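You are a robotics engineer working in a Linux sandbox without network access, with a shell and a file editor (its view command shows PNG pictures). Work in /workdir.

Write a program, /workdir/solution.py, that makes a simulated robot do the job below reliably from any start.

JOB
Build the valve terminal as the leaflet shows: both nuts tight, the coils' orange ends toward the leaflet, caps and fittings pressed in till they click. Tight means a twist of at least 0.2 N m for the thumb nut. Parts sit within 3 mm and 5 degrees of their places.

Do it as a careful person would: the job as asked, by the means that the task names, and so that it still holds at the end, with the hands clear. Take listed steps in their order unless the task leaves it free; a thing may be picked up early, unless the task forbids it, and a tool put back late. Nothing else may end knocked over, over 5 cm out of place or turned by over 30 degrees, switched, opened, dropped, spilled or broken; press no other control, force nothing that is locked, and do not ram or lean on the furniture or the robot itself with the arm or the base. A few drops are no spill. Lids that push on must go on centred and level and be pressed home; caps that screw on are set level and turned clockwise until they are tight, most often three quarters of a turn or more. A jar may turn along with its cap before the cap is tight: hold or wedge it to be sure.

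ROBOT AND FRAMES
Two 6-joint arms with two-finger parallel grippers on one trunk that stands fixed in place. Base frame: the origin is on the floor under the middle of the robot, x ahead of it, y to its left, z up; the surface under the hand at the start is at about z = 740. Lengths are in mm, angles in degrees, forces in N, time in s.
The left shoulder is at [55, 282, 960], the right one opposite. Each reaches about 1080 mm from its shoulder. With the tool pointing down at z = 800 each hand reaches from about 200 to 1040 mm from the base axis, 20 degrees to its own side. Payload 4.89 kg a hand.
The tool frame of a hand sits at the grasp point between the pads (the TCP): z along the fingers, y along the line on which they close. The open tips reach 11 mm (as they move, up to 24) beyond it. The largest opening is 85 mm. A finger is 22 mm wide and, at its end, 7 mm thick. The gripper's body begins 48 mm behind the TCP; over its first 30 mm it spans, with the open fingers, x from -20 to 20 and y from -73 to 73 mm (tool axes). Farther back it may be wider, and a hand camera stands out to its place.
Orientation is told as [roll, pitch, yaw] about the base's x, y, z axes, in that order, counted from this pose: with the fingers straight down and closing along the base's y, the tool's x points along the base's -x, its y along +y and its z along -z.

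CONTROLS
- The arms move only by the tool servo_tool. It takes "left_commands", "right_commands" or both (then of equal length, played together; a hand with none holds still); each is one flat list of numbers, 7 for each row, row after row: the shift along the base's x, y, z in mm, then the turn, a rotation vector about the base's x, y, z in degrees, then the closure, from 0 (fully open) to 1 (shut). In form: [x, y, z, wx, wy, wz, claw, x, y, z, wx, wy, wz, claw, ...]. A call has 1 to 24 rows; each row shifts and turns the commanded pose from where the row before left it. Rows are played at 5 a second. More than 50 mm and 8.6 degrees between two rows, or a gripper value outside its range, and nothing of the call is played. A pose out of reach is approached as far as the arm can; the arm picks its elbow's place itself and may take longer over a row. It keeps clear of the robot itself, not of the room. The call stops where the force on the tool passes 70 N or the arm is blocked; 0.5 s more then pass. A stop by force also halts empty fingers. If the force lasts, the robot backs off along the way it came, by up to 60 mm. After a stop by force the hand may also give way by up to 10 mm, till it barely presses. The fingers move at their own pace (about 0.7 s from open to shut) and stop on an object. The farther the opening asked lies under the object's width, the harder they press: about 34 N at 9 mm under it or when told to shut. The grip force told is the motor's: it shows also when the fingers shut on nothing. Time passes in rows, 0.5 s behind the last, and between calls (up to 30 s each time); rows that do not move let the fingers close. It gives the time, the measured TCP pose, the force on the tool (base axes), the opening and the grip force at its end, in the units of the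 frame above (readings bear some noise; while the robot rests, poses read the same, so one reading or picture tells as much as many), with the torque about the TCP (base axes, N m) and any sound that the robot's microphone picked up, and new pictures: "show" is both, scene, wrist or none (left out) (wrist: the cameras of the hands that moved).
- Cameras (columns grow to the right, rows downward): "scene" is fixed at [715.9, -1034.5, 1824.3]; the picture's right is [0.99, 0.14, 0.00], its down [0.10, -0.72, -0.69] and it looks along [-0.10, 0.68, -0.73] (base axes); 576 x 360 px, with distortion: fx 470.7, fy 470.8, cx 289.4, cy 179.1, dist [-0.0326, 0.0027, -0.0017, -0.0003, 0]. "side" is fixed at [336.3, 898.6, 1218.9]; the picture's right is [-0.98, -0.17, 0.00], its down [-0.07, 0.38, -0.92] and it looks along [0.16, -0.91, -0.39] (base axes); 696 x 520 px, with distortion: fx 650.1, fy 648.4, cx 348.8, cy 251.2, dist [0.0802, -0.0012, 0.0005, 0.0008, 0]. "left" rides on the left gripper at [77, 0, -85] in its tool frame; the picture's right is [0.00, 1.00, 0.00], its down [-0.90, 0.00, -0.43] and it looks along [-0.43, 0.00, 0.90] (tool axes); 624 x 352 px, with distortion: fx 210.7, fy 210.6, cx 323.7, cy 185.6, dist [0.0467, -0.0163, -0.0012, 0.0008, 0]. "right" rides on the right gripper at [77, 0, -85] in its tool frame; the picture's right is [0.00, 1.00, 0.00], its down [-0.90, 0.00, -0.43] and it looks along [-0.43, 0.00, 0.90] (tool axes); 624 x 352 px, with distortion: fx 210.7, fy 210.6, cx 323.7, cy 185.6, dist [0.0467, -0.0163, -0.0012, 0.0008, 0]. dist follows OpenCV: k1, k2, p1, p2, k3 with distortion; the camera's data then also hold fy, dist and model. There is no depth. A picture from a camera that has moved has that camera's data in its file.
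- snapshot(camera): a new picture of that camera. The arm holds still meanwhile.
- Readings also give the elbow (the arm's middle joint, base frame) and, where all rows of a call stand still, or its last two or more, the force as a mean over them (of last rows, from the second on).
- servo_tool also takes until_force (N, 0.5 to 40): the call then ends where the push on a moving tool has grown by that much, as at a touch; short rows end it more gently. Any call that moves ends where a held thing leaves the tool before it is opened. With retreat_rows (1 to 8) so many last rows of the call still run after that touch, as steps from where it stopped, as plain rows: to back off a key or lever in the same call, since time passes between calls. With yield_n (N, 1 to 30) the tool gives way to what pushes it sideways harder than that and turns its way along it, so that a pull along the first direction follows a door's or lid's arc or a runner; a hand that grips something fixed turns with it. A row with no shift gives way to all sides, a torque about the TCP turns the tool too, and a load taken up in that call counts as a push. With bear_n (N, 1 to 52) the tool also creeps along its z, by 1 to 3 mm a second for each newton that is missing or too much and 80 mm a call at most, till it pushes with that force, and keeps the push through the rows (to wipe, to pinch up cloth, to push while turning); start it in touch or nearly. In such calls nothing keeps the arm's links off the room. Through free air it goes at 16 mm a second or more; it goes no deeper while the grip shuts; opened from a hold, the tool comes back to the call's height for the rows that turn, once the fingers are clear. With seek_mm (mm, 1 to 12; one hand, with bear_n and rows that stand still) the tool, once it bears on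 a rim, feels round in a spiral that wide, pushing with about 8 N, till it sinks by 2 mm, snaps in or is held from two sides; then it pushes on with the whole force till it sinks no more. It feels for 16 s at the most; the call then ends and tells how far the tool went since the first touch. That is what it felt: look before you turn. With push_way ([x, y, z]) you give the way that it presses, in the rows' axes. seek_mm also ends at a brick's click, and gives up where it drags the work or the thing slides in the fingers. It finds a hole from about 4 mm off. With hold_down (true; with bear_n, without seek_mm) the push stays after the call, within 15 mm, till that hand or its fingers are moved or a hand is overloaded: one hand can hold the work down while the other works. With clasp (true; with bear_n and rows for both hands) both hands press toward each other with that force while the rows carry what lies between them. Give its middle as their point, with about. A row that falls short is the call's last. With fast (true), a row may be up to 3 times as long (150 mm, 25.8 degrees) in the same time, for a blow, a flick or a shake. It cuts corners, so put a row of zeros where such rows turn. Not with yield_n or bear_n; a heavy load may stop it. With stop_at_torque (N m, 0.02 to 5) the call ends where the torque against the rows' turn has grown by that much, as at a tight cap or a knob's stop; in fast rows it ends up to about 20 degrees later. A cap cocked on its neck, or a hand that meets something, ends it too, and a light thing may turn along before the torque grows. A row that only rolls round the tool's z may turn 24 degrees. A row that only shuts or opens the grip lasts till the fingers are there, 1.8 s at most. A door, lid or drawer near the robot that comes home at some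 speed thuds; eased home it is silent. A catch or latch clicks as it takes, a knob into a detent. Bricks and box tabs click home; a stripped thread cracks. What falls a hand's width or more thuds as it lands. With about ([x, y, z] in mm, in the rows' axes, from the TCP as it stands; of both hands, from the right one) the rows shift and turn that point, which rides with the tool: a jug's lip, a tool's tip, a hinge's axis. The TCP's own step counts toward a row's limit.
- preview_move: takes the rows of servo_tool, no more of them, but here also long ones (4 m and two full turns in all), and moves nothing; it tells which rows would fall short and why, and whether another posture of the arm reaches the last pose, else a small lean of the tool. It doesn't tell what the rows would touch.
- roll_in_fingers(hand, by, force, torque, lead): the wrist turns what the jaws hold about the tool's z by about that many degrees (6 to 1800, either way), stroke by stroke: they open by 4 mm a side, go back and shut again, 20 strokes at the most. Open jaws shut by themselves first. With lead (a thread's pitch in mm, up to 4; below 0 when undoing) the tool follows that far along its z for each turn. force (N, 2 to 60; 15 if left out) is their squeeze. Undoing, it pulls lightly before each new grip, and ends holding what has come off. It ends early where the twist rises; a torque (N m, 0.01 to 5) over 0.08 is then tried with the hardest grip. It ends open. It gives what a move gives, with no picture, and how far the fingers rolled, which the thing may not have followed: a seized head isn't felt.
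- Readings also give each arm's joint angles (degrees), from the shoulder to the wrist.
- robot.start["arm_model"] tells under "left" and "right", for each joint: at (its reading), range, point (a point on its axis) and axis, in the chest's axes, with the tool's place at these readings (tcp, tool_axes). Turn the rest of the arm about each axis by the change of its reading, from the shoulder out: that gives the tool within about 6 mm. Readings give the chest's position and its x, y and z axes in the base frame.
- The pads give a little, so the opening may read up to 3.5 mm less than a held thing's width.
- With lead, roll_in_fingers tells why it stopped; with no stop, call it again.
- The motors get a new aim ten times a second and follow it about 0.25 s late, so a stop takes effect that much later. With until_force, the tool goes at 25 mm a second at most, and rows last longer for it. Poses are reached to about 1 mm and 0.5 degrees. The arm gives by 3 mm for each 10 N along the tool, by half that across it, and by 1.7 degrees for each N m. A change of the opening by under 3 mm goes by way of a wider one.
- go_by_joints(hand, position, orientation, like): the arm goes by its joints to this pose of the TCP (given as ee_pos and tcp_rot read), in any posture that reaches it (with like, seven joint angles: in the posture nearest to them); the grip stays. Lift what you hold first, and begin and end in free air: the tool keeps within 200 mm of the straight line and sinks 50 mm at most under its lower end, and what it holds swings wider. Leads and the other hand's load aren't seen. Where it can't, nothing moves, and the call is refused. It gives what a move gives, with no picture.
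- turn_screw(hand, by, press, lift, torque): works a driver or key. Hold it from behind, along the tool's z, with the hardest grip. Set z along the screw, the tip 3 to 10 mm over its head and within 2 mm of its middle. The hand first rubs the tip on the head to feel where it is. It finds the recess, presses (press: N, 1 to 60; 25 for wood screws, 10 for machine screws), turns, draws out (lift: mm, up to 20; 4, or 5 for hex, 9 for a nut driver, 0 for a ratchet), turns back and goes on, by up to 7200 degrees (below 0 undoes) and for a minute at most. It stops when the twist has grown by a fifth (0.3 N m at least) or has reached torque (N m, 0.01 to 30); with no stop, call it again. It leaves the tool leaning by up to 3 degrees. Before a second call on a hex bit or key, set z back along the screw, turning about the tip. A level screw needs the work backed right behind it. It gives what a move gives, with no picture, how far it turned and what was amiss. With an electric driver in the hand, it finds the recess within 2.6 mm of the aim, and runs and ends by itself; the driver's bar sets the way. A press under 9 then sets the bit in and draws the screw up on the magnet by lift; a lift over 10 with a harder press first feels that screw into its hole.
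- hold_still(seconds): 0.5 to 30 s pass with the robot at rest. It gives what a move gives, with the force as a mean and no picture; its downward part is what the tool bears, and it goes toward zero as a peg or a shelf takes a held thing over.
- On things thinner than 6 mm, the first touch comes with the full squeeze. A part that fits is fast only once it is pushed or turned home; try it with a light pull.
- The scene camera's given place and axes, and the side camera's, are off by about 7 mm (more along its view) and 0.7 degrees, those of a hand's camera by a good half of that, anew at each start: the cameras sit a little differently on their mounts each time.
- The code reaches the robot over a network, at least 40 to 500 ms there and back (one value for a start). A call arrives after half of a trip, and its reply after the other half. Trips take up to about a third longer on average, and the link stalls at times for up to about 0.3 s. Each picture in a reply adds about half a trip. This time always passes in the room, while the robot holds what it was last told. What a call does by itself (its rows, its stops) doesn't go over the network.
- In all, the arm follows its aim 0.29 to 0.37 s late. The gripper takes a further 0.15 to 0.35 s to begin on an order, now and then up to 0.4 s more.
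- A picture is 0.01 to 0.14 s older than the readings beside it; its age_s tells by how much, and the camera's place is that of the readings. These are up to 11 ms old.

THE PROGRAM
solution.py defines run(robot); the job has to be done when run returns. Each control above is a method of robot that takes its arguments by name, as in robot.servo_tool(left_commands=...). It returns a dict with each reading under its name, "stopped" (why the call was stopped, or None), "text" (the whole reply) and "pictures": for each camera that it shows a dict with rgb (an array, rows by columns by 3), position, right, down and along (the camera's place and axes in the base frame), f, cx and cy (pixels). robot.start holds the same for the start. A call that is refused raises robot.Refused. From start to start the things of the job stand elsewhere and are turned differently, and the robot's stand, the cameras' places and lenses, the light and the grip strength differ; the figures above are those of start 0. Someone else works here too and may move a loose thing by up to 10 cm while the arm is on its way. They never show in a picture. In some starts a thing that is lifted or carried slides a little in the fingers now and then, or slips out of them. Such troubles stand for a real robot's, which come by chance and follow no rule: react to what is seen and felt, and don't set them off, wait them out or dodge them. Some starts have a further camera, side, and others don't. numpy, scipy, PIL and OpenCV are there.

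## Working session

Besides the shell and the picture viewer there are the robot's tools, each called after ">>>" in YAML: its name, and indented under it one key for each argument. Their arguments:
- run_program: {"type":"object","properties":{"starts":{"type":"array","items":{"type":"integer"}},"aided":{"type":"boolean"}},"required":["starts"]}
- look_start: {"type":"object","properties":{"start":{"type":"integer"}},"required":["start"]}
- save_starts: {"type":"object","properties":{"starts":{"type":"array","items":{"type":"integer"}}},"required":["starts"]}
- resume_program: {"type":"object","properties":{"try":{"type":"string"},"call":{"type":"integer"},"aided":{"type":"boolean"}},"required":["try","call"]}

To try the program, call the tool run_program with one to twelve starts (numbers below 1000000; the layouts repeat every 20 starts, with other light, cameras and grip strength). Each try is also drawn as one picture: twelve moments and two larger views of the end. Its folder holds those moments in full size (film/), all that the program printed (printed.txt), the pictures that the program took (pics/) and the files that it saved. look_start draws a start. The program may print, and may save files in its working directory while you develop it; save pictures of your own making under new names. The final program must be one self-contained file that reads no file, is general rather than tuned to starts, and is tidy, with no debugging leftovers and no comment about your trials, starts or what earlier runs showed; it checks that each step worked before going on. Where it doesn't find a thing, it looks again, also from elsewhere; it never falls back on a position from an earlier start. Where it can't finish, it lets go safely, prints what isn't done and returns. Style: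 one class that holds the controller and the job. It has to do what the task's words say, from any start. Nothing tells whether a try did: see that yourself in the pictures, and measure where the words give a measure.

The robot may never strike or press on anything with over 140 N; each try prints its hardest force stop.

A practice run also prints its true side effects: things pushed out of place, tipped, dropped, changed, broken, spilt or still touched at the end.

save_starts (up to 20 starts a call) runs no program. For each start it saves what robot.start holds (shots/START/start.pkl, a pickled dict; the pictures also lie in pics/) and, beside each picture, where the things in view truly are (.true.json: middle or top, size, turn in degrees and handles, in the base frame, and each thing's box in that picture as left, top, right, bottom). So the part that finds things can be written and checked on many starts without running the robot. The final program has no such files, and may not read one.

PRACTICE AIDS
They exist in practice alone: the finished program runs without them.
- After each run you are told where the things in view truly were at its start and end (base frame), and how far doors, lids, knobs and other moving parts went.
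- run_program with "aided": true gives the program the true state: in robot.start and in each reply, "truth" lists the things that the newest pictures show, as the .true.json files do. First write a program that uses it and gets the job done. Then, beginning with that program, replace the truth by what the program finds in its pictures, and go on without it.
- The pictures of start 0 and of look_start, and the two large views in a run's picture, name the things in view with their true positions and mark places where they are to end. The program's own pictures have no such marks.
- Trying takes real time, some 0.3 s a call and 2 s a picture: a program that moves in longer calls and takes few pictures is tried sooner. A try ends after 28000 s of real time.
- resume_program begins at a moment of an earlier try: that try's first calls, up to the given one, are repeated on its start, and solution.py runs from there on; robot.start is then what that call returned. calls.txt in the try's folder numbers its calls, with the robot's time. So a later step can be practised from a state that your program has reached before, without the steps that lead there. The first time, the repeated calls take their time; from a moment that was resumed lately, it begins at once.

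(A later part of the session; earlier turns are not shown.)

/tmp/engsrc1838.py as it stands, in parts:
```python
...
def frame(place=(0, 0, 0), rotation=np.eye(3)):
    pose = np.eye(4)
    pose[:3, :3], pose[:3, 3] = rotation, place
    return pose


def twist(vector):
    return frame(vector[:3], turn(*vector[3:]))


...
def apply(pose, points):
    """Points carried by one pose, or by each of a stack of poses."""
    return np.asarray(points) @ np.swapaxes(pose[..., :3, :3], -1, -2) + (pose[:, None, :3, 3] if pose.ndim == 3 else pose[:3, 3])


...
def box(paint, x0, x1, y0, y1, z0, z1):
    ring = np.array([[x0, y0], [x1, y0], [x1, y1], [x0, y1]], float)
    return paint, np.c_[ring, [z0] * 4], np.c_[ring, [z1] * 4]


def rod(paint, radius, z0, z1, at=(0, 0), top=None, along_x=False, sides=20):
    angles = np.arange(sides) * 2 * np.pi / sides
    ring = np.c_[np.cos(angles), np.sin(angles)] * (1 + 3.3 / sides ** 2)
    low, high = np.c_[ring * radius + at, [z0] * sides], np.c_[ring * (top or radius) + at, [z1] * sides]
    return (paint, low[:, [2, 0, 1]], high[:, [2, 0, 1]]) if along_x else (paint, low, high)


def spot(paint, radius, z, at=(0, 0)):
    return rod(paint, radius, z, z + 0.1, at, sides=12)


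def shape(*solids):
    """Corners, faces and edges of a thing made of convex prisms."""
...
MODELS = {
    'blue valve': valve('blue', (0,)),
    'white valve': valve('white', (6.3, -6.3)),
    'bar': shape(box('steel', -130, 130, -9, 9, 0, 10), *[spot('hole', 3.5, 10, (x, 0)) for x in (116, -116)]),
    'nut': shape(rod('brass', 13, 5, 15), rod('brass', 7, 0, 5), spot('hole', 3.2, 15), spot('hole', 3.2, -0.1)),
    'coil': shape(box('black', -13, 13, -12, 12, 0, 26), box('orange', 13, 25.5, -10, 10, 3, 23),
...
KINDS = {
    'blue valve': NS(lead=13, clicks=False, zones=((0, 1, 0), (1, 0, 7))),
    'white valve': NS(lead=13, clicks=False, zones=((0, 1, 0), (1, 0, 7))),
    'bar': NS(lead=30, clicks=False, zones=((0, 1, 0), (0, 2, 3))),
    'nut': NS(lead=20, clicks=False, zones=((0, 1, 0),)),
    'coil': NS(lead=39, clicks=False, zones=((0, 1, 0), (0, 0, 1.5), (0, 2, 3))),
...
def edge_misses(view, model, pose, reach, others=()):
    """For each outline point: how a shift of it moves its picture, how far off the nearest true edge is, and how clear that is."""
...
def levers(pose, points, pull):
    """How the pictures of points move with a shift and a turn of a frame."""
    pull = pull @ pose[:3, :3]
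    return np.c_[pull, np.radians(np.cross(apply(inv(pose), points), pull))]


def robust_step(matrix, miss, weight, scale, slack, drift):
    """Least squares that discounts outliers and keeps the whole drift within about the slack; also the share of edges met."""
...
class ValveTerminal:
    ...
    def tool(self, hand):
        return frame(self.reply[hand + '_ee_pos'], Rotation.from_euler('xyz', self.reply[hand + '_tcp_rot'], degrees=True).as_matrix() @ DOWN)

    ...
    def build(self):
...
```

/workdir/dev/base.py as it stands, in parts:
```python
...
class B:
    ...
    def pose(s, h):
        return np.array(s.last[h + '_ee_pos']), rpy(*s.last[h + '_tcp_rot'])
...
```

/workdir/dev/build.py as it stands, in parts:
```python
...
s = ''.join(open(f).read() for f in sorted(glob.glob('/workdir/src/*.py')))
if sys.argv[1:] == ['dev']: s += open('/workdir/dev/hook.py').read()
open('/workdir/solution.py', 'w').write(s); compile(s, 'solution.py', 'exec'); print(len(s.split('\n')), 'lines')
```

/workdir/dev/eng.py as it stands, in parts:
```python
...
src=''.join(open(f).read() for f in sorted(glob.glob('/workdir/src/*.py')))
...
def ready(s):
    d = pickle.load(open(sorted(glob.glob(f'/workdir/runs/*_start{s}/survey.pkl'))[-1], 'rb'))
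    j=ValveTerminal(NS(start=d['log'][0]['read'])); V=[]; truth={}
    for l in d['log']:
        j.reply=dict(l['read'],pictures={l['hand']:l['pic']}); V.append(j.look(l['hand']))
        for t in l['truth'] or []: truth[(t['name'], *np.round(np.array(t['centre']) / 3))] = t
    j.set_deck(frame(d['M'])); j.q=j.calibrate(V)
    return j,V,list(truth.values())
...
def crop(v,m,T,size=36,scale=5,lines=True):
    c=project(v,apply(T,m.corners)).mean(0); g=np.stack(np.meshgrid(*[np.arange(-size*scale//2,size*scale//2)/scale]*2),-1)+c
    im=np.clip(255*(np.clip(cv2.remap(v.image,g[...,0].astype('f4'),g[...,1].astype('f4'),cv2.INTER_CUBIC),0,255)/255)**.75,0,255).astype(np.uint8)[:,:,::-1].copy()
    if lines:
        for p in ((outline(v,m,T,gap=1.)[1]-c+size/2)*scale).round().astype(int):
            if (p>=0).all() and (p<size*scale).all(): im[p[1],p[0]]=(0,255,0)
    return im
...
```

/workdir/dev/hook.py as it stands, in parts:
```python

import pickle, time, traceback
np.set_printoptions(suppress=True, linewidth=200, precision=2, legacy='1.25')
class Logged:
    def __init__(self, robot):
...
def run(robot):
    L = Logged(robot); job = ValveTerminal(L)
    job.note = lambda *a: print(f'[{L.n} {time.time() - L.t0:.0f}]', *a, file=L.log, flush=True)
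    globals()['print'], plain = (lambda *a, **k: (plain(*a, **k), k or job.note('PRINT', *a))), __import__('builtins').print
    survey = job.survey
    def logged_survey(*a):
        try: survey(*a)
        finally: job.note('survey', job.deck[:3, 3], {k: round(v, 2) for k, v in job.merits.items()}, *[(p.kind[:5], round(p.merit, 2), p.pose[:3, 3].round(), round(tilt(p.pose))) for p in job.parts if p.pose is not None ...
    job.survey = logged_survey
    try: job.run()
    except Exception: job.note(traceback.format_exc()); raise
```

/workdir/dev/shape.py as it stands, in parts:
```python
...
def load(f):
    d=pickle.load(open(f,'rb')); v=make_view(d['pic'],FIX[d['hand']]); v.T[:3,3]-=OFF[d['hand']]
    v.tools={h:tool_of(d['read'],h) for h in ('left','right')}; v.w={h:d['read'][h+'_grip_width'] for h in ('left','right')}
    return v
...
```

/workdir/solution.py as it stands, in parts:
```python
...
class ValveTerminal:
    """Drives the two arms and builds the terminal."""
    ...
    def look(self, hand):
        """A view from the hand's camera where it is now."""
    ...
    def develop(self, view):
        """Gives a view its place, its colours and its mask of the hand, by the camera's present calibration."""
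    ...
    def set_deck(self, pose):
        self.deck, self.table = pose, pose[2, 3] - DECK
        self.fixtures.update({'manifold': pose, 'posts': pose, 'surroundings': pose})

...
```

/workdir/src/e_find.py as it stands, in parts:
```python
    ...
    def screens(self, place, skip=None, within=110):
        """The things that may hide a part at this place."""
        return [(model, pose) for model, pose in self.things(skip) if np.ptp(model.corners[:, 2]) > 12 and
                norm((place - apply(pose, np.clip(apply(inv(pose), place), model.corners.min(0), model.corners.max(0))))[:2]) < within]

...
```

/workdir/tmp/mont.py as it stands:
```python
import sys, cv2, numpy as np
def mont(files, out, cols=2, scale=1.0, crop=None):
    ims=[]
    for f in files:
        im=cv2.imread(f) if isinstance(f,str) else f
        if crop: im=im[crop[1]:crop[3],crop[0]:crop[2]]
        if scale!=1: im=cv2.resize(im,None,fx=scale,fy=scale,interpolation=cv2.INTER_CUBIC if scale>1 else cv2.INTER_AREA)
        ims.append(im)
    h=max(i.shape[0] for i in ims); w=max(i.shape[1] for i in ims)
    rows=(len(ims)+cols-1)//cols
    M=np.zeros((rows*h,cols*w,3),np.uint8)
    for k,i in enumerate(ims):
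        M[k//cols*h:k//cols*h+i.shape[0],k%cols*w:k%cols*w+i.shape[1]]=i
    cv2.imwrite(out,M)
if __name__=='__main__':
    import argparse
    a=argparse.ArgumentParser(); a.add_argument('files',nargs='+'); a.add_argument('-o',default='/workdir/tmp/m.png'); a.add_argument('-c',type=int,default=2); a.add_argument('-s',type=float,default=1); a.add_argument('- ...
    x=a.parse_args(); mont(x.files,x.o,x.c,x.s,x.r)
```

```bash
cd /workdir; cat > dev/lg.sh <<'EOF'
# compact log: dev/lg.sh DIR [pattern]
grep -v '^    #' $1/log.txt | sed -e 's/array(//g; s/])/]/g; s/  */ /g; s/, /,/g; s/\[ /[/g; s/ \]/]/g; s/ ,/,/g; s/-0\.\([],]\)/0\1/g; s/\.\([],]\)/\1/g' | grep -E "${2:-.}" | cut -c1-${3:-220}
EOF
sh dev/lg.sh runs/012_start4 'hand|lowered|sought|PRINT|survey|tight|nut \(|pressed' 200
```

```text
[24 214] survey [548.08 -159.56 763.54] {'leaflet': 0.46,'long tray': 0.44,'dark tray': 0.41,'yellow tray': 0.53,'rack': 0.6} ('blue ',0.75,[446,-77,740],0) ('white',0.64,[833,259,740],0) ('white',0.6
[32 246] in hand blue valve (0.72,0.64,[0.5,0.7,0.1],[0,0.2,0]) (0.72,0.64,[0.4,0.6,0.5],[0,0.2,0])
[37 251] lowered blue valve 0.2 
[49 277] in hand white valve (0.35,0.34,[-0.8,0.2,0],[0,0.2,0]) (0.5,0.5,[-0.5,0.3,2.1],[0,2.6,0])
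[54 284] lowered white valve 0.6 
[64 305] in hand white valve (0.41,0.51,[-0.2,0.1,0],[0,-0.1,0]) (0.4,0.5,[-0.5,0.1,0.5],[0,-0.7,0])
[69 312] lowered white valve 0.1 
[78 330] in hand blue valve (0.55,0.42,[-0.4,0.2,0.1],[0,0,0]) (0.6,0.47,[-1,0.2,1.2],[0,-0.4,0.1])
[83 336] lowered blue valve 0.1 
[106 437] PRINT Trouble: the bar slipped out of the fingers.
[134 561] survey [548.08 -159.56 763.54] {'leaflet': 0.49,'long tray': 0.34,'dark tray': 0.41,'yellow tray': 0.52,'rack': 0.62} ('bar',0.87,[642,-260,740],0) ('nut',0.71,[717,-257,744],0) ('nut',0.7,[
[142 593] in hand bar (0.85,0.87,[0,0.6,0],[0,-0.1,0.1]) (0.92,0.87,[1.8,0.6,0.2],[0,-0.1,0.1])
[146 598] lowered bar 7.4 
[147 602] sought bar -0.2 
[150 611] plan nut ('right',3.1,[720,-257,774],[0,0,0],[0,0,30],41.2145)
[157 625] PRINT Trouble: the nut slipped out of the fingers.
[231 900] survey [548.08 -159.56 763.54] {'leaflet': 0.46,'long tray': 0.45,'dark tray': 0.46,'yellow tray': 0.58,'rack': 0.8} ('nut',0.78,[720,-257,740],0) ('nut',0.73,[741,-121,744],0) ('coil',0.76,
[231 900] PRINT Trouble: not found: gauge.
[260 1015] survey [548.08 -159.56 763.54] {'leaflet': 0.46,'long tray': 0.43,'dark tray': 0.39,'yellow tray': 0.52,'rack': 0.57} ('nut',0.72,[717,-256,744],0) ('nut',0.71,[740,-121,744],0) ('coil',0.7
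[260 1021] plan nut ('right',3.0,[717,-256,774],[0,0,0],[0,0,30],41.2145)
[267 1059] in hand nut (0.41,0.39,[-0.2,0.2,0],[0,0,0]) (0.58,0.62,[-1.6,0.4,1.6],[0,3.1,0])
[270 1064] lowered nut 4.4 
[273 1067] seated nut (0.73,0.3)
[284 1213] tightened [-0.1 0.2 -2.7]
[285 1215] nut (0.33,0.1)
[285 1216] plan nut ('right',3.1,[740,-121,774],[0,0,15],[0,0,0],39.2145)
[291 1229] in hand nut (0.46,0.41,[0,0.2,0],[0,0,0]) (0.63,0.64,[-1.7,0.3,1.8],[0,3.3,0])
[295 1235] lowered nut 6.7 
[298 1238] seated nut (0.8,0.2)
[308 1368] tightened [0. -0.5 -4.6]
[309 1370] nut (0.73,-0.2)
[318 1392] in hand coil (0.44,0.42,[-0.6,0.3,-0.1],[0,0.2,0]) (0.51,0.47,[-0.6,0.2,-0.6],[0,5.8,0])
[320 1395] lowered coil 20.2 
[321 1402] sought coil 12.5 
[322 1407] sought coil 0.8 
[335 1432] in hand coil (0.43,0.42,[-0.1,0.3,-0.1],[0,0.1,0]) (0.54,0.5,[-0.2,0.2,-0.5],[0,6.3,0])
[337 1435] lowered coil 21.5 
[338 1443] sought coil 10.2 
[339 1447] sought coil 1.3 
[353 1470] in hand coil (0.38,0.4,[0,0,0],[0,0,0]) (0.52,0.51,[-1.4,0.1,1.5],[0,6.6,0])
[356 1474] lowered coil 23.1 
[357 1479] sought coil -1.3 
[368 1496] in hand coil (0.4,0.4,[-0.9,0.1,0],[0,0,0]) (0.54,0.45,[-2.7,0.1,2.7],[0,1.4,0])
[372 1499] lowered coil 33.6 
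[373 1504] sought coil -1.6 
[385 1535] in hand cap (0.57,0.5,[0,0.2,0],[0,0,0]) (0.65,0.61,[-1.3,0.2,1.3],[0,6.7,0])
[390 1540] lowered cap -0.2 
[391 1541] pressed cap -1.5 heard: snap
[400 1564] in hand cap (0.58,0.51,[0,0.2,0],[0,0,0]) (0.66,0.62,[-0.4,0.2,0.2],[0,7,0])
[402 1567] lowered cap 0.8 
[403 1569] pressed cap -0.7 heard: snap
[414 1592] in hand cap (0.55,0.52,[-0.1,0.1,0],[0,0,0]) (0.61,0.59,[-1.8,0,1.8],[0,8.6,0])
[416 1596] lowered cap -0.4 
[417 1597] pressed cap -2.4 heard: snap
[428 1614] in hand cap (0.5,0.43,[-0.4,0.1,0],[0,0,0]) (0.58,0.54,[-0.6,0.2,0],[0,-2.6,0])
[433 1621] lowered cap -0.3 heard: snap
[443 1634] in hand silencer (0.53,0.4,[0.8,0.2,0],[0,-0.1,0]) (0.67,0.63,[1.6,0.3,-0.2],[0,-3.3,0])
[448 1638] lowered silencer 3.2 heard: snap
[462 1656] in hand silencer (0.49,0.53,[-0.5,0.1,0],[0,-0.1,0]) (0.52,0.58,[0.5,0,-1.2],[0,-1.9,0])
[467 1660] lowered silencer 13.8 
[468 1662] sought silencer 0.6 heard: snap
[479 1676] in hand gauge (0.53,0.73,[-0.4,0.5,0],[0,0.1,0]) (0.52,0.73,[-0.4,0.5,0],[0,0.3,0])
[484 1680] lowered gauge 0.8 heard: snap
[493 1692] in hand green fitting (0.43,0.47,[-0.7,0.5,0],[0,0,0]) (0.49,0.37,[2.5,0.1,-1.8],[0,-19.2,0])
[498 1695] lowered green fitting 15.8 
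[499 1707] sought green fitting 8.2 
[500 1713] sought green fitting 2.4 heard: snap
[505 1717] PRINT The valve terminal is built.
```

```bash
cd /workdir; grep -B7 -A3 'slipped' runs/012_start4/log.txt | cut -c1-330; cat runs/012_start4/printed.txt; tail -5 runs/012_start4/calls.txt | cut -c1-300; ls runs/012_start4/pics | head -5;  ls runs/012_start4/pics | wc -l; df -h /workdir | tail -1
```

```text
    #101 305s r servo 4 {'until_force': 5} [635.6, -272.4, 769.3] [-0.4, 0.1, 88.4] F [0.4, 0.0, 1.1] w 30.8 
    #102 306s r servo 2  [635.1, -273.5, 768.2] [0.1, -0.1, 88.4] F [0.0, 0.3, -0.7] w 30.8 
    #103 307s r servo 2  [634.4, -272.0, 769.4] [0.1, -0.1, 88.4] F [0.0, -0.5, 0.3] w 30.8 
    #104 308s r servo 1  [634.3, -272.0, 769.5] [0.1, -0.1, 88.4] F [-0.8, 0.1, -0.3] w 18.0 
[104 433] gripped bar 18.0 18.0
    #105 310s r servo 4  [634.9, -272.5, 793.4] [0.1, -0.1, 88.4] F [0.4, -0.2, -1.0] w 18.0 
    #106 312s r servo 9 {'show': 'wrist'} [561.8, -202.7, 875.2] [-0.4, 0.4, 89.4] F [-0.7, 0.6, 0.1] w 0.0 ['stopped in row 7 (right hand): the held thing left the tool; the commanded pose is now the measured one']
[106 437] PRINT Trouble: the bar slipped out of the fingers.
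    #107 314s r servo 4  [562.9, -203.1, 914.7] [-0.5, 0.4, 89.4] F [-0.1, 0.3, 0.3] w 0.0 
    #108 317s r servo 14 {'show': 'wrist'} [569.9, -203.2, 888.8] [-0.1, -0.1, 0.3] F [-0.4, -0.4, -0.5] w 0.0 
    #109 321s r servo 15 {'show': 'wrist'} [560.6, -195.7, 888.6] [0.3, 0.2, 99.7] F [-0.1, 0.3, -0.2] w 0.0 
--
    #152 480s r servo 13 {'until_force': 5} [720.8, -257.5, 788.8] [0.0, 0.1, -0.3] F [-0.4, 0.2, 0.1] w 41.1 
    #153 482s r servo 4 {'until_force': 5} [720.8, -257.2, 773.4] [-0.2, -0.3, 0.2] F [0.0, -0.5, 0.0] w 41.1 
    #154 483s r servo 2  [720.8, -257.4, 773.1] [0.1, 0.2, -0.3] F [0.3, 0.0, 0.7] w 41.1 
    #155 484s r servo 1  [720.9, -257.4, 773.2] [0.0, 0.2, -0.3] F [0.0, 0.5, -0.4] w 26.8 
[155 621] gripped nut 26.8 26.2145
    #156 486s r servo 4  [720.5, -257.4, 798.7] [0.1, 0.2, -0.3] F [0.2, -0.2, 0.3] w 26.8 
    #157 488s r servo 12 {'show': 'wrist'} [638.0, -161.0, 874.3] [0.0, 0.0, 13.4] F [-1.0, -0.4, -0.9] w 0.0 ['stopped in row 7 (right hand): the held thing left the tool; the commanded pose is now the measured one']
[157 625] PRINT Trouble: the nut slipped out of the fingers.
    #158 489s r servo 4  [639.4, -161.8, 914.3] [-0.1, -0.1, 13.3] F [-0.4, -0.2, 0.4] w 0.0 
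    #159 491s r servo 4 {'show': 'wrist'} [646.3, -160.8, 888.4] [-0.1, 0.0, 0.2] F [0.3, 0.0, 0.6] w 0.0 
    #160 495s r servo 15 {'show': 'wrist'} [636.5, -152.8, 889.0] [-0.1, 0.0, 100.0] F [-0.3, 0.1, 0.4] w 0.0 
Trouble: the bar slipped out of the fingers.
Trouble: the nut slipped out of the fingers.
Trouble: not found: gauge.
The valve terminal is built.
501 1767.9 s servo_tool
502 1769.2 s servo_tool
503 1770.9 s servo_tool
504 1772.1 s servo_tool
505 1774.9 s servo_tool
000_left.json
000_left.png
000_right.json
000_right.png
000_scene.json
398
/dev/vda        252G  2.1G   80G   3% /
```

```bash
cd /workdir; grep -E 'roll_|tightened' runs/012_start0/log.txt | cut -c1-520; sed -n '/plan nut/,/plan coil/p' runs/012_start3/log.txt | grep -E 'roll_|tightened|nut' | cut -c1-200 | head -40
```

```text
    #148 508s r roll_ 0 {'hand': 'right', 'by': 1080, 'lead': 1, 'torque': 0.35} [535.9, 56.3, 837.8] [-0.3, -0.1, -115.0] F [-0.3, 0.7, -0.6] w 40.4 ['fingers rolled: 1060.0', 'strokes: 7']
    #149 572s r roll_ 0 {'hand': 'right', 'by': 1080, 'lead': 1, 'torque': 0.35} [535.4, 56.2, 835.9] [0.3, 0.1, -114.8] F [0.3, -0.6, -0.2] w 39.2 ['fingers rolled: 900.0', 'strokes: 6']
    #150 608s r roll_ 0 {'hand': 'right', 'by': 1080, 'lead': 1, 'torque': 0.35} [535.4, 55.9, 836.1] [-0.2, -0.3, 72.8] F [0.7, -0.2, -0.7] w 39.2 ['fingers rolled: 227.0', 'strokes: 4', 'stopped: the twist at the wrist rose to the torque asked for']
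[150 619] tightened [-0.1 -0.1 -2.6]
    #175 721s r roll_ 0 {'hand': 'right', 'by': 1080, 'lead': 1, 'torque': 0.35} [535.4, -175.9, 837.1] [0.1, 0.5, -134.3] F [0.5, 0.0, -0.2] w 41.0 ['fingers rolled: 1050.0', 'strokes: 7']
    #176 785s r roll_ 0 {'hand': 'right', 'by': 1080, 'lead': 1, 'torque': 0.35} [535.5, -176.3, 834.3] [0.3, -0.3, -134.5] F [0.2, 0.0, 0.2] w 41.0 ['fingers rolled: 900.0', 'strokes: 6']
    #177 856s r roll_ 0 {'hand': 'right', 'by': 1080, 'lead': 1, 'torque': 0.35} [535.6, -175.9, 833.0] [-0.2, -1.0, -25.1] F [0.6, -0.9, -0.4] w 40.4 ['fingers rolled: 396.0', 'strokes: 8']
    #178 868s r roll_ 0 {'hand': 'right', 'by': 1080, 'lead': 1, 'torque': 0.35} [535.5, -175.9, 833.0] [-0.2, -1.0, -31.2] F [-0.5, 0.5, -0.2] w 39.1 ['fingers rolled: 0.0', 'strokes: 2', 'stopped: the twist at the wrist rose to the torque asked for']
[178 803] tightened [-0.   0.1 -5.7]
[120 487] plan nut ('right', 2.6, array([352., -90., 770.]), array([ 0., -0., 30.]), array([-0., -0., 30.]), 41.2145)
[121 493] confirm nut 0.71 0.65 [ 0.   0.2 -0. ]
[130 501] gripped nut 26.6 26.2145
[132 505] in hand nut (0.46, 0.43, array([-0.1,  0.1,  0. ]), array([0. , 0.1, 0. ])) (0.66, 0.72, array([-1.4,  0.1,  1.9]), array([ 0. ,  2.9, -0. ]))
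[137 510] lowered nut 9.6 
[138 515] sought nut 3.9 
[141 518] seated nut (0.72, -0.5)
    #149 492s r roll_ 0 {'hand': 'right', 'by': 1080, 'lead': 1, 'torque': 0.35} [535.6, 56.3, 836.9] [0.2, 0.2, -114.6] F [0.1, -0.4, 0.2] w 40.3 ['fingers rolled: 1060.0', 'strokes: 7']
    #150 556s r roll_ 0 {'hand': 'right', 'by': 1080, 'lead': 1, 'torque': 0.35} [535.2, 55.9, 835.4] [0.7, -0.1, -114.5] F [-0.1, -0.2, 0.0] w 40.3 ['fingers rolled: 900.0', 'strokes: 6']
    #151 592s r roll_ 0 {'hand': 'right', 'by': 1080, 'lead': 1, 'torque': 0.35} [535.5, 56.2, 835.5] [-0.4, 0.1, 76.5] F [-0.3, 0.2, -0.5] w 40.3 ['fingers rolled: 226.0', 'strokes: 4', 'stopped: the
[151 647] tightened [-0.1  0.2 -3.6]
[152 649] nut (0.02, -0.4)
[152 655] plan nut ('right', 6.0, array([ 477., -168.,  770.]), array([ 0., -0., 15.]), array([-0., -0., 15.]), 35.7145)
[153 660] confirm nut 0.61 0.52 [-0.1  0.3 -0. ]
[161 667] gripped nut 26.6 26.2145
[163 671] in hand nut (0.43, 0.37, array([0.5, 0.1, 0.1]), array([ 0.,  0., -0.])) (0.69, 0.75, array([-1.7,  0.1,  3.3]), array([-0.,  3., -0.]))
[168 678] lowered nut 4.0 
[171 681] seated nut (0.69, 0.6)
    #179 709s r roll_ 0 {'hand': 'right', 'by': 1080, 'lead': 1, 'torque': 0.35} [535.3, -175.9, 837.0] [0.5, 0.5, -134.5] F [-0.4, 0.6, -0.7] w 41.0 ['fingers rolled: 1050.0', 'strokes: 7']
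    #180 776s r roll_ 0 {'hand': 'right', 'by': 1080, 'lead': 1, 'torque': 0.35} [534.8, -176.6, 834.3] [0.2, 0.5, -134.0] F [-0.2, -0.5, 0.0] w 41.0 ['fingers rolled: 900.0', 'strokes: 6']
    #181 813s r roll_ 0 {'hand': 'right', 'by': 1080, 'lead': 1, 'torque': 0.35} [536.1, -175.7, 833.8] [-0.6, -0.4, 28.2] F [-0.9, 0.9, 1.0] w 40.4 ['fingers rolled: 226.0', 'strokes: 4', 'stopped: t
[181 793] tightened [ 0.7  0.3 -5.3]
[182 795] nut (0.72, -0.9)
```

```bash
cd /workdir; python3 - <<'EOF'
s=open('dev/hook.py').read()
s=s.replace('''    survey = job.survey
''','''    events = open('events.pkl', 'wb')
    pack = lambda v: NS(**{k: x for k, x in vars(v).items() if k not in ('image', 'open', 'rgb')}, png=cv2.imencode('.png', v.rgb)[1])
    def spy(name):
        method = getattr(job, name)
        def call(*a, **k):
            views = [job.look(job.load.hand)] if name == 'check_grip' else [a[0]] if isinstance(a[0], NS) else a[0]
            pickle.dump(NS(tag=name, n=L.n, views=[pack(v) for v in views], mount=job.mount, balance=job.balance, fixtures=job.fixtures, parts=job.parts, load=job.load,
                           args=[x for x in a if isinstance(x, NS) and not hasattr(x, 'rgb')]), events); events.flush()
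            return method(*a, **k)
        setattr(job, name, call)
    for name in ('check_grip', 'confirm', 'inspect', 'find_parts'): spy(name)
    survey = job.survey
''')
open('dev/hook.py','w').write(s)
EOF
cat > dev/replay.py <<'EOF'
# replays a recorded run with its own program and the present hook; writes into RUN/replay/
import sys, os, pickle, cv2
run_dir=os.path.abspath(sys.argv[1]); src=open(run_dir+'/solution.py').read(); src=src[:src.index('\n\nimport pickle, time, traceback')]+open('/workdir/dev/hook.py').read()
f=open(run_dir+'/replies.pkl','rb'); os.makedirs(run_dir+'/replay',exist_ok=True); os.chdir(run_dir+'/replay')
class Fake:
    start=pickle.load(f)
    class Refused(Exception): pass
    def __getattr__(self,name):
        def call(**kw):
            n,k,r=pickle.load(f); assert n==name
            for p in r['pictures'].values(): p['rgb']=cv2.imdecode(p['rgb'],1)
            return r
        return call
exec(compile(src,'sol','exec')); run(Fake())
EOF
cat >> dev/eng.py <<'EOF'
def events(d):
    fn=f'/workdir/runs/{d}/events.pkl'
    f=open(fn if os.path.exists(fn) else f'/workdir/runs/{d}/replay/events.pkl','rb'); st=pickle.load(open(f'/workdir/runs/{d}/replies.pkl','rb'))
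    while True:
        try: e=pickle.load(f)
        except EOFError: return
        e.run,e.st=d,st; yield e
def revive(e):
    j=ValveTerminal(NS(start=e.st)); j.mount,j.balance,j.fixtures,j.parts,j.load=e.mount,e.balance,e.fixtures,e.parts,e.load
    j.set_deck(e.fixtures['manifold'])
    for v in e.views: v.rgb=cv2.imdecode(v.png,1); j.develop(v)
    return j,e.views
EOF
export OMP_NUM_THREADS=1 OPENBLAS_NUM_THREADS=1
(for s in 0 5; do python3 dev/replay.py runs/012_start$s; done & for s in 3 4; do python3 dev/replay.py runs/012_start$s; done; wait) > tmp/rp.txt 2>&1; cat tmp/rp.txt
```

```text
The valve terminal is built.
The valve terminal is built.
The valve terminal is built.
Trouble: the bar slipped out of the fingers.
Trouble: the nut slipped out of the fingers.
Trouble: not found: gauge.
The valve terminal is built.
```

```bash
cd /workdir
cat tmp/mont.py; cat > dev/t10.py <<'EOF'
exec(open('dev/eng.py').read())
ims=[];seen=set()
for e in events(sys.argv[1]):
    if e.tag=='check_grip' and e.load.part.kind not in seen:
        seen.add(e.load.part.kind); j,(v,)=revive(e); k=e.load.part.kind
        ims.append(crop(v,MODELS[k],v.tool@e.load.grip,100 if 'valve' not in k else 200,4 if 'valve' not in k else 2))
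mont(ims,'tmp/a.png',4)
EOF
python3 dev/t10.py 012_start0
```

```text
import sys, cv2, numpy as np
def mont(files, out, cols=2, scale=1.0, crop=None):
    ims=[]
    for f in files:
        im=cv2.imread(f) if isinstance(f,str) else f
        if crop: im=im[crop[1]:crop[3],crop[0]:crop[2]]
        if scale!=1: im=cv2.resize(im,None,fx=scale,fy=scale,interpolation=cv2.INTER_CUBIC if scale>1 else cv2.INTER_AREA)
        ims.append(im)
    h=max(i.shape[0] for i in ims); w=max(i.shape[1] for i in ims)
    rows=(len(ims)+cols-1)//cols
    M=np.zeros((rows*h,cols*w,3),np.uint8)
    for k,i in enumerate(ims):
        M[k//cols*h:k//cols*h+i.shape[0],k%cols*w:k%cols*w+i.shape[1]]=i
    cv2.imwrite(out,M)
if __name__=='__main__':
    import argparse
    a=argparse.ArgumentParser(); a.add_argument('files',nargs='+'); a.add_argument('-o',default='/workdir/tmp/m.png'); a.add_argument('-c',type=int,default=2); a.add_argument('-s',type=float,default=1); a.add_argument('-r',type=int,nargs=4)
    x=a.parse_args(); mont(x.files,x.o,x.c,x.s,x.r)
```

View /workdir/tmp/a.png

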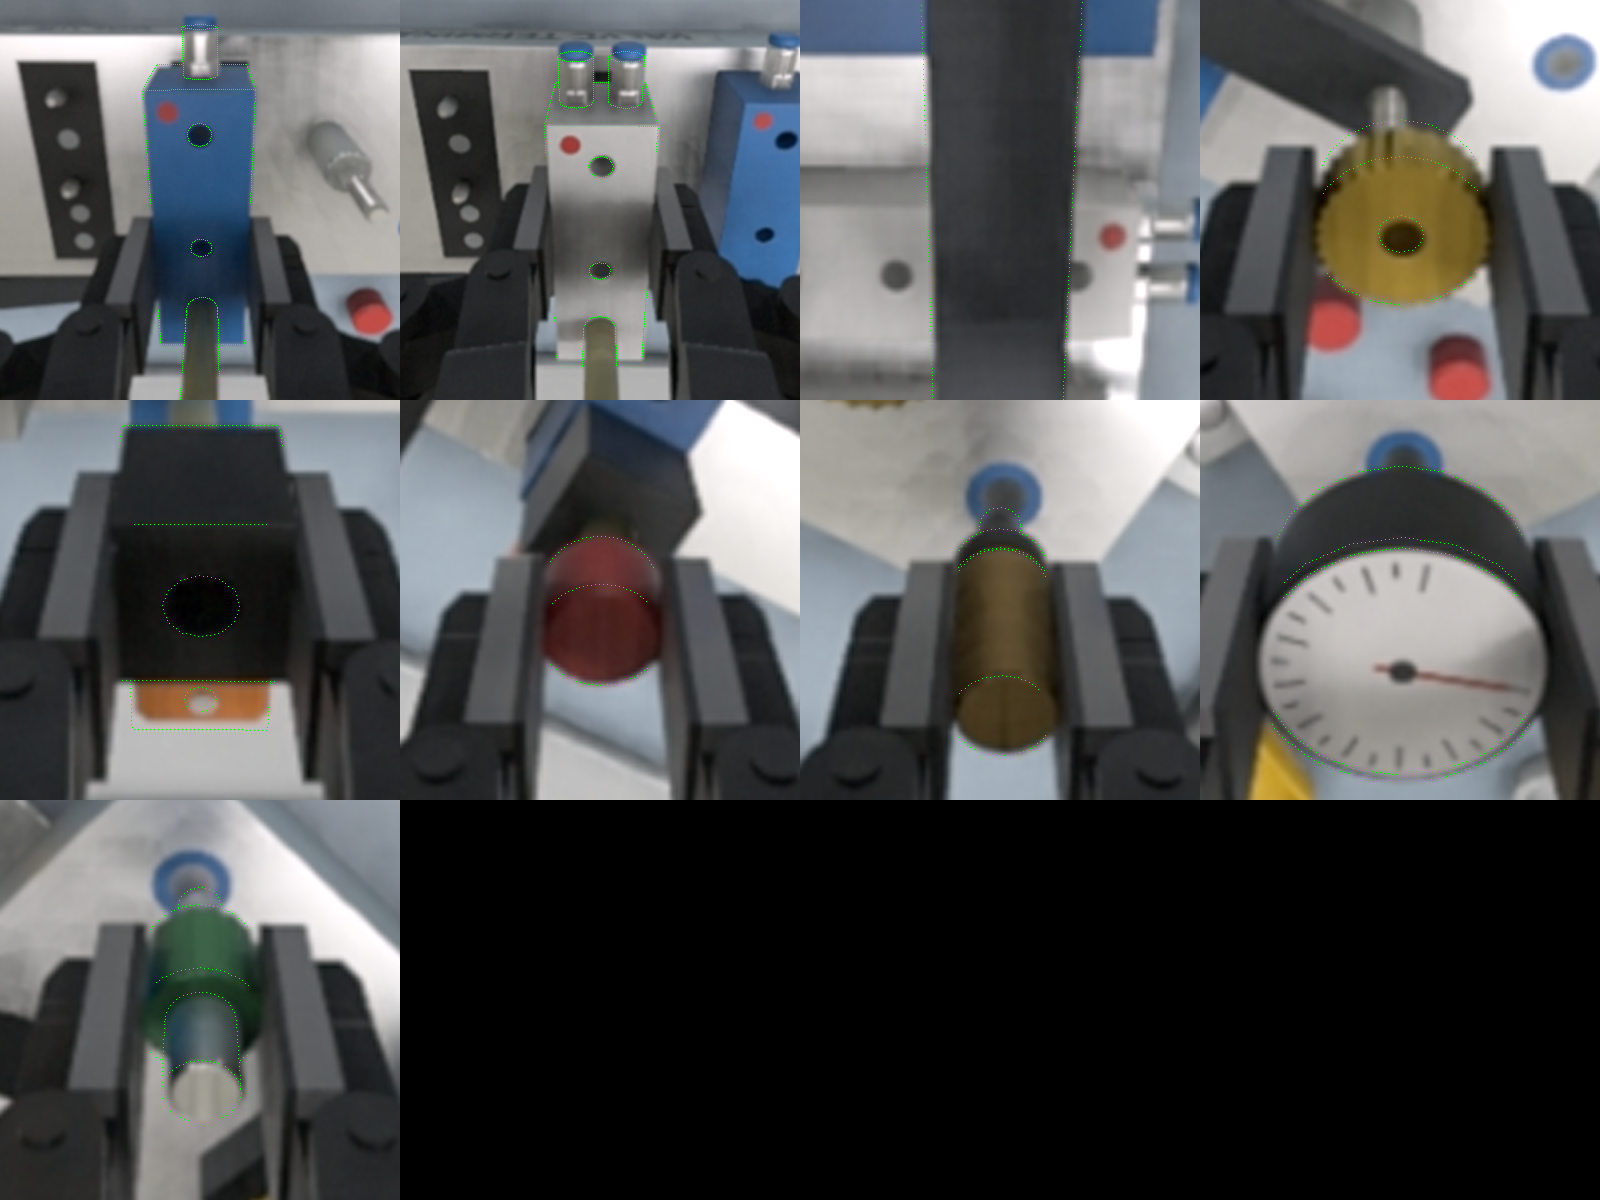

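```bash
cd /workdir; python3 - <<'EOF'
import json,glob
T={}
for f in glob.glob('/workdir/shots/[0-5]/pics/*scene.true.json'):
    d=json.load(open(f)); d=d if isinstance(d,list) else d.get('things',d)
    for t in d: T.setdefault(t['name'],[]).append(t)
for k,v in T.items(): print(k,[(t['size'],t['foot_top_z']) for t in v[:3]])
EOF
cat > dev/t11.py <<'EOF'
exec(open('dev/eng.py').read())
RUNS=[os.path.basename(d) for d in sorted(glob.glob('runs/012_start*'))]
OBS={k:[] for k in KINDS}
for d in RUNS:
    for e in events(d):
        if e.tag=='find_parts': continue
        j,(v,)=revive(e)
        if e.tag=='check_grip':
            k=e.load.part.kind; P=v.tool@e.load.grip; OBS[k].append(NS(v=v,P=P,axes=v.tool[:3,:3],slack=[.7,.3,.2,.05,.2,.1],others=[],tag='h'))
        else:
            p=e.args[0]; k=p.kind
            if abs(p.pose[2,2])>.999: OBS[k].append(NS(v=v,P=p.pose,axes=np.eye(3),slack=[1,1,.1,.02,.02,2] if e.tag=='confirm' else [.5,.5,1,.2,.2,1],others=j.screens(p.pose[:3,3],p),tag=e.tag[0]))
def tune(kind,build,p,free,tags='hci'):
    obs=[o for o in OBS[kind] if o.tag in tags]; p=np.array(p,float); D=[np.zeros(6) for o in obs]
    for o in obs: o.A=frame(apply(o.P,build(*p).middles[0]),o.axes); o.held=inv(o.A)@o.P
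    for reach in (5,4,3,2,2,1.5,1.5):
        m=build(*p); rows=[]; dC=[(build(*(p+np.eye(len(p))[i]*.01)).corners-m.corners)*100 for i in range(len(p))]
        for k,o in enumerate(obs):
            P=o.A@o.held; pts,pull,miss,w=edge_misses(o.v,m,P,reach,o.others)
            if not len(pts): continue
            L=apply(inv(P),pts); A,B=m.corners[m.ends[:,0]],m.corners[m.ends[:,1]]
            t=np.clip(((L[:,None]-A)*(B-A)).sum(2)/((B-A)**2).sum(1),0,1); e=norm(A+t[...,None]*(B-A)-L[:,None],axis=2).argmin(1); t=t[np.arange(len(e)),e][:,None]
            J=np.zeros((len(pts),len(p)+6*len(obs))); J[:,len(p)+6*k:len(p)+6*k+6]=levers(o.A,pts,pull)
            for i in range(len(p)): J[:,i]=(((dC[i][m.ends[e,0]]*(1-t)+dC[i][m.ends[e,1]]*t)@P[:3,:3].T)*pull).sum(1)
            rows.append((J,miss,w*.3))
        J,miss,w=map(np.concatenate,zip(*rows)); sl=np.r_[free,np.concatenate([o.slack for o in obs])]
        x,q=robust_step(J,miss,w,reach/4,sl,np.r_[0*p,np.concatenate(D)]); p+=x[:len(p)]
        for k,o in enumerate(obs): s=x[len(p)+6*k:len(p)+6*k+6]; o.A=o.A@twist(s); D[k]=D[k]+s
    print(kind,p,'q %.2f'%(q/.3),*[(t,np.mean([d for d,o in zip(D,obs) if o.tag==t],0)[:3],np.std([d for d,o in zip(D,obs) if o.tag==t],0)[:3]) for t in tags])
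    return [crop(o.v,m,o.A@o.held,70 if 'valve' not in kind else 140,4 if 'valve' not in kind else 2) for t in tags for o in [o for o in obs if o.tag==t][1:3]]
if __name__=='__main__':
    ims=[]
    ims+=tune('coil',lambda a,b,h,x,y,z0,z1,r,dx,dr:shape(box('black',-a,a,-b,b,0,h),box('orange',13,x,-y,y,z0,z1),spot('hole',r,h),spot('dial',dr,z1,(dx,0))),[13,12,26,24.5,10,3,22,5,19.5,2.3],[1,1,.1,2,2,2,2,1,2,1])
    ims+=tune('nut',lambda r,z0,z1,rh,hole:shape(rod('brass',r,z0,z1),rod('brass',rh,0,z0),spot('hole',hole,z1)),[13,5,14,7,3.2],[2]*5)
    ims+=tune('cap',lambda r,h,rt,z0:shape(rod('red',r,z0,h,top=rt)),[9,13.4,9,0],[2,2,2,.01])
    ims+=tune('silencer',lambda r0,r1,z1,z2,rc,z0,rs:shape(rod('brown',r0,z1,z2,top=r1),rod('black',rc,z0,z1),rod('black',rs,0,z0,sides=12)),[7.5,6.5,21,50,7.8,15,3.7],[2]*7)
    ims+=tune('green fitting',lambda r,z0,z1,rm,z2,rs:shape(rod('green',r,z0,z1),rod('metal',rm,z1,z2),rod('metal',rs,0,z0,sides=12)),[9,15,31,5,45,3.7],[2]*6)
    ims+=tune('gauge',lambda r,z0,z1,rd:shape(rod('black',r,z0,z1),rod('dial',rd,z1,z1+.1),rod('brass',6.5,15,z0),rod('metal',3.7,0,15,sides=12)),[20,27,46,18.6],[2]*4)
    mont(ims,'tmp/a.png',6)
    for pa,k,ports in (('blue','blue valve',(0,)),('white','white valve',(6.3,-6.3))):
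        tune(k,lambda a,b,h,r,z,x:shape(box(pa,-a,a,-b,b,0,h),rod('olive',r,h,z,(x,0),sides=12),*[spot('hole',2.9,h,(x,0)) for x in (4,-29)],*[rod('metal',4.3,-52,-40,(y,14),along_x=True,sides=12) for y in ports]),[40,13,28.3,4.5,64,26],[2]*6)
    tune('bar',lambda a,b,h:shape(box('steel',-a,a,-b,b,0,h),*[spot('hole',3.5,h,(x,0)) for x in (116,-116)]),[130,9,10],[2]*3)
EOF
OMP_NUM_THREADS=2 python3 dev/t11.py
```

```text
blue solenoid valve [([26.0, 92.0, 64.0], [740.0, 804.0]), ([26.0, 92.0, 64.0], [744.0, 808.0]), ([26.0, 92.0, 64.0], [740.0, 804.0])]
solenoid coil [([24.0, 39.0, 26.0], [744.0, 770.0]), ([24.0, 39.0, 26.0], [740.0, 766.0]), ([24.0, 39.0, 26.0], [740.0, 766.0])]
white solenoid valve [([26.0, 92.0, 64.0], [740.0, 804.0]), ([26.0, 92.0, 64.0], [740.0, 804.0]), ([26.0, 92.0, 64.0], [744.0, 808.0])]
clamp bar [([260.0, 18.0, 10.0], [740.0, 750.0]), ([260.0, 18.0, 10.0], [740.0, 750.0]), ([260.0, 18.0, 10.0], [740.0, 750.0])]
red coil cap [([19.0, 18.0, 14.0], [744.0, 757.0]), ([19.0, 18.0, 14.0], [744.0, 757.0]), ([19.0, 18.0, 14.0], [740.0, 753.0])]
thumb nut [([27.0, 27.0, 15.0], [740.0, 755.0]), ([27.0, 27.0, 15.0], [740.0, 755.0]), ([27.0, 27.0, 15.0], [744.0, 759.0])]
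exhaust silencer [([16.0, 16.0, 50.0], [744.0, 794.0]), ([16.0, 16.0, 50.0], [740.0, 790.0]), ([16.0, 16.0, 50.0], [740.0, 790.0])]
coil [13.24 11.8  25.84 25.36  9.8   5.08 21.31  5.06 21.27  1.88] q 0.65 ('h', array([-0.35,  0.07, -0.02]), array([0.3 , 0.09, 0.03])) ('c', array([0.04, 0.04, 0.  ]), array([0.32, 0.29, 0.  ])) ('i', array([0.12, 0.02, 0.11]), array([0.25, 0.53, 0.43]))
nut [12.57  4.8  15.2   7.    3.19] q 0.63 ('h', array([-0.04,  0.09,  0.01]), array([0.38, 0.1 , 0.02])) ('c', array([0.08, 0.12, 0.  ]), array([0.24, 0.27, 0.  ])) ('i', array([0.01, 0.01, 0.09]), array([0.05, 0.09, 0.13]))
cap [ 9.15 12.57  9.41  0.  ] q 0.69 ('h', array([-0.14,  0.05, -0.01]), array([0.3 , 0.03, 0.02])) ('c', array([0.08, 0.04, 0.  ]), array([0.24, 0.23, 0.  ])) ('i', array([-0.  ,  0.09, -0.01]), array([0.14, 0.18, 0.3 ]))
silencer [ 7.87  6.85 15.19 49.72  7.84 14.97  2.9 ] q 0.74 ('h', array([0.05, 0.06, 0.  ]), array([0.26, 0.03, 0.02])) ('c', array([0.02, 0.15, 0.  ]), array([0.23, 0.25, 0.  ])) ('i', array([-0.04,  0.13,  0.18]), array([0.12, 0.08, 0.11]))
green fitting [ 8.53 14.82 32.58  4.73 45.99  2.83] q 0.63 ('h', array([-0.02,  0.16, -0.  ]), array([0.11, 0.06, 0.01])) ('c', array([-0.12,  0.23, -0.  ]), array([0.15, 0.15, 0.  ])) ('i', array([ 0.08, -0.02,  0.11]), array([0.12, 0.11, 0.29]))
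gauge [18.61 23.41 46.28 18.59] q 0.80 ('h', array([-0.09,  0.22,  0.01]), array([0.18, 0.1 , 0.05])) ('c', array([-0.07,  0.12, -0.  ]), array([0.13, 0.21, 0.  ])) ('i', array([0.11, 0.12, 0.4 ]), array([0.06, 0.08, 0.24]))
blue valve [40.02 12.93 27.87  4.29 62.13 26.08] q 0.68 ('h', array([-0.07,  0.16,  0.  ]), array([0.3 , 0.23, 0.04])) ('c', array([-0.  ,  0.04,  0.  ]), array([0.28, 0.4 , 0.  ])) ('i', array([-0.01, -0.23, -0.11]), array([0.23, 0.15, 0.27]))
white valve [39.99 12.96 28.37  4.35 62.48 26.12] q 0.65 ('h', array([-0.04,  0.06,  0.  ]), array([0.29, 0.14, 0.03])) ('c', array([0.14, 0.03, 0.  ]), array([0.12, 0.11, 0.  ])) ('i', array([ 0.06, -0.09, -0.09]), array([0.22, 0.3 , 0.19]))
bar [130.26   9.     9.8 ] q 0.81 ('h', array([0.  , 0.35, 0.02]), array([0.  , 0.15, 0.01])) ('c', array([-0.37,  0.13,  0.01]), array([0.17, 0.13, 0.  ])) ('i', array([-0.17, -0.02, -0.23]), array([0.23, 0.03, 0.07]))
```

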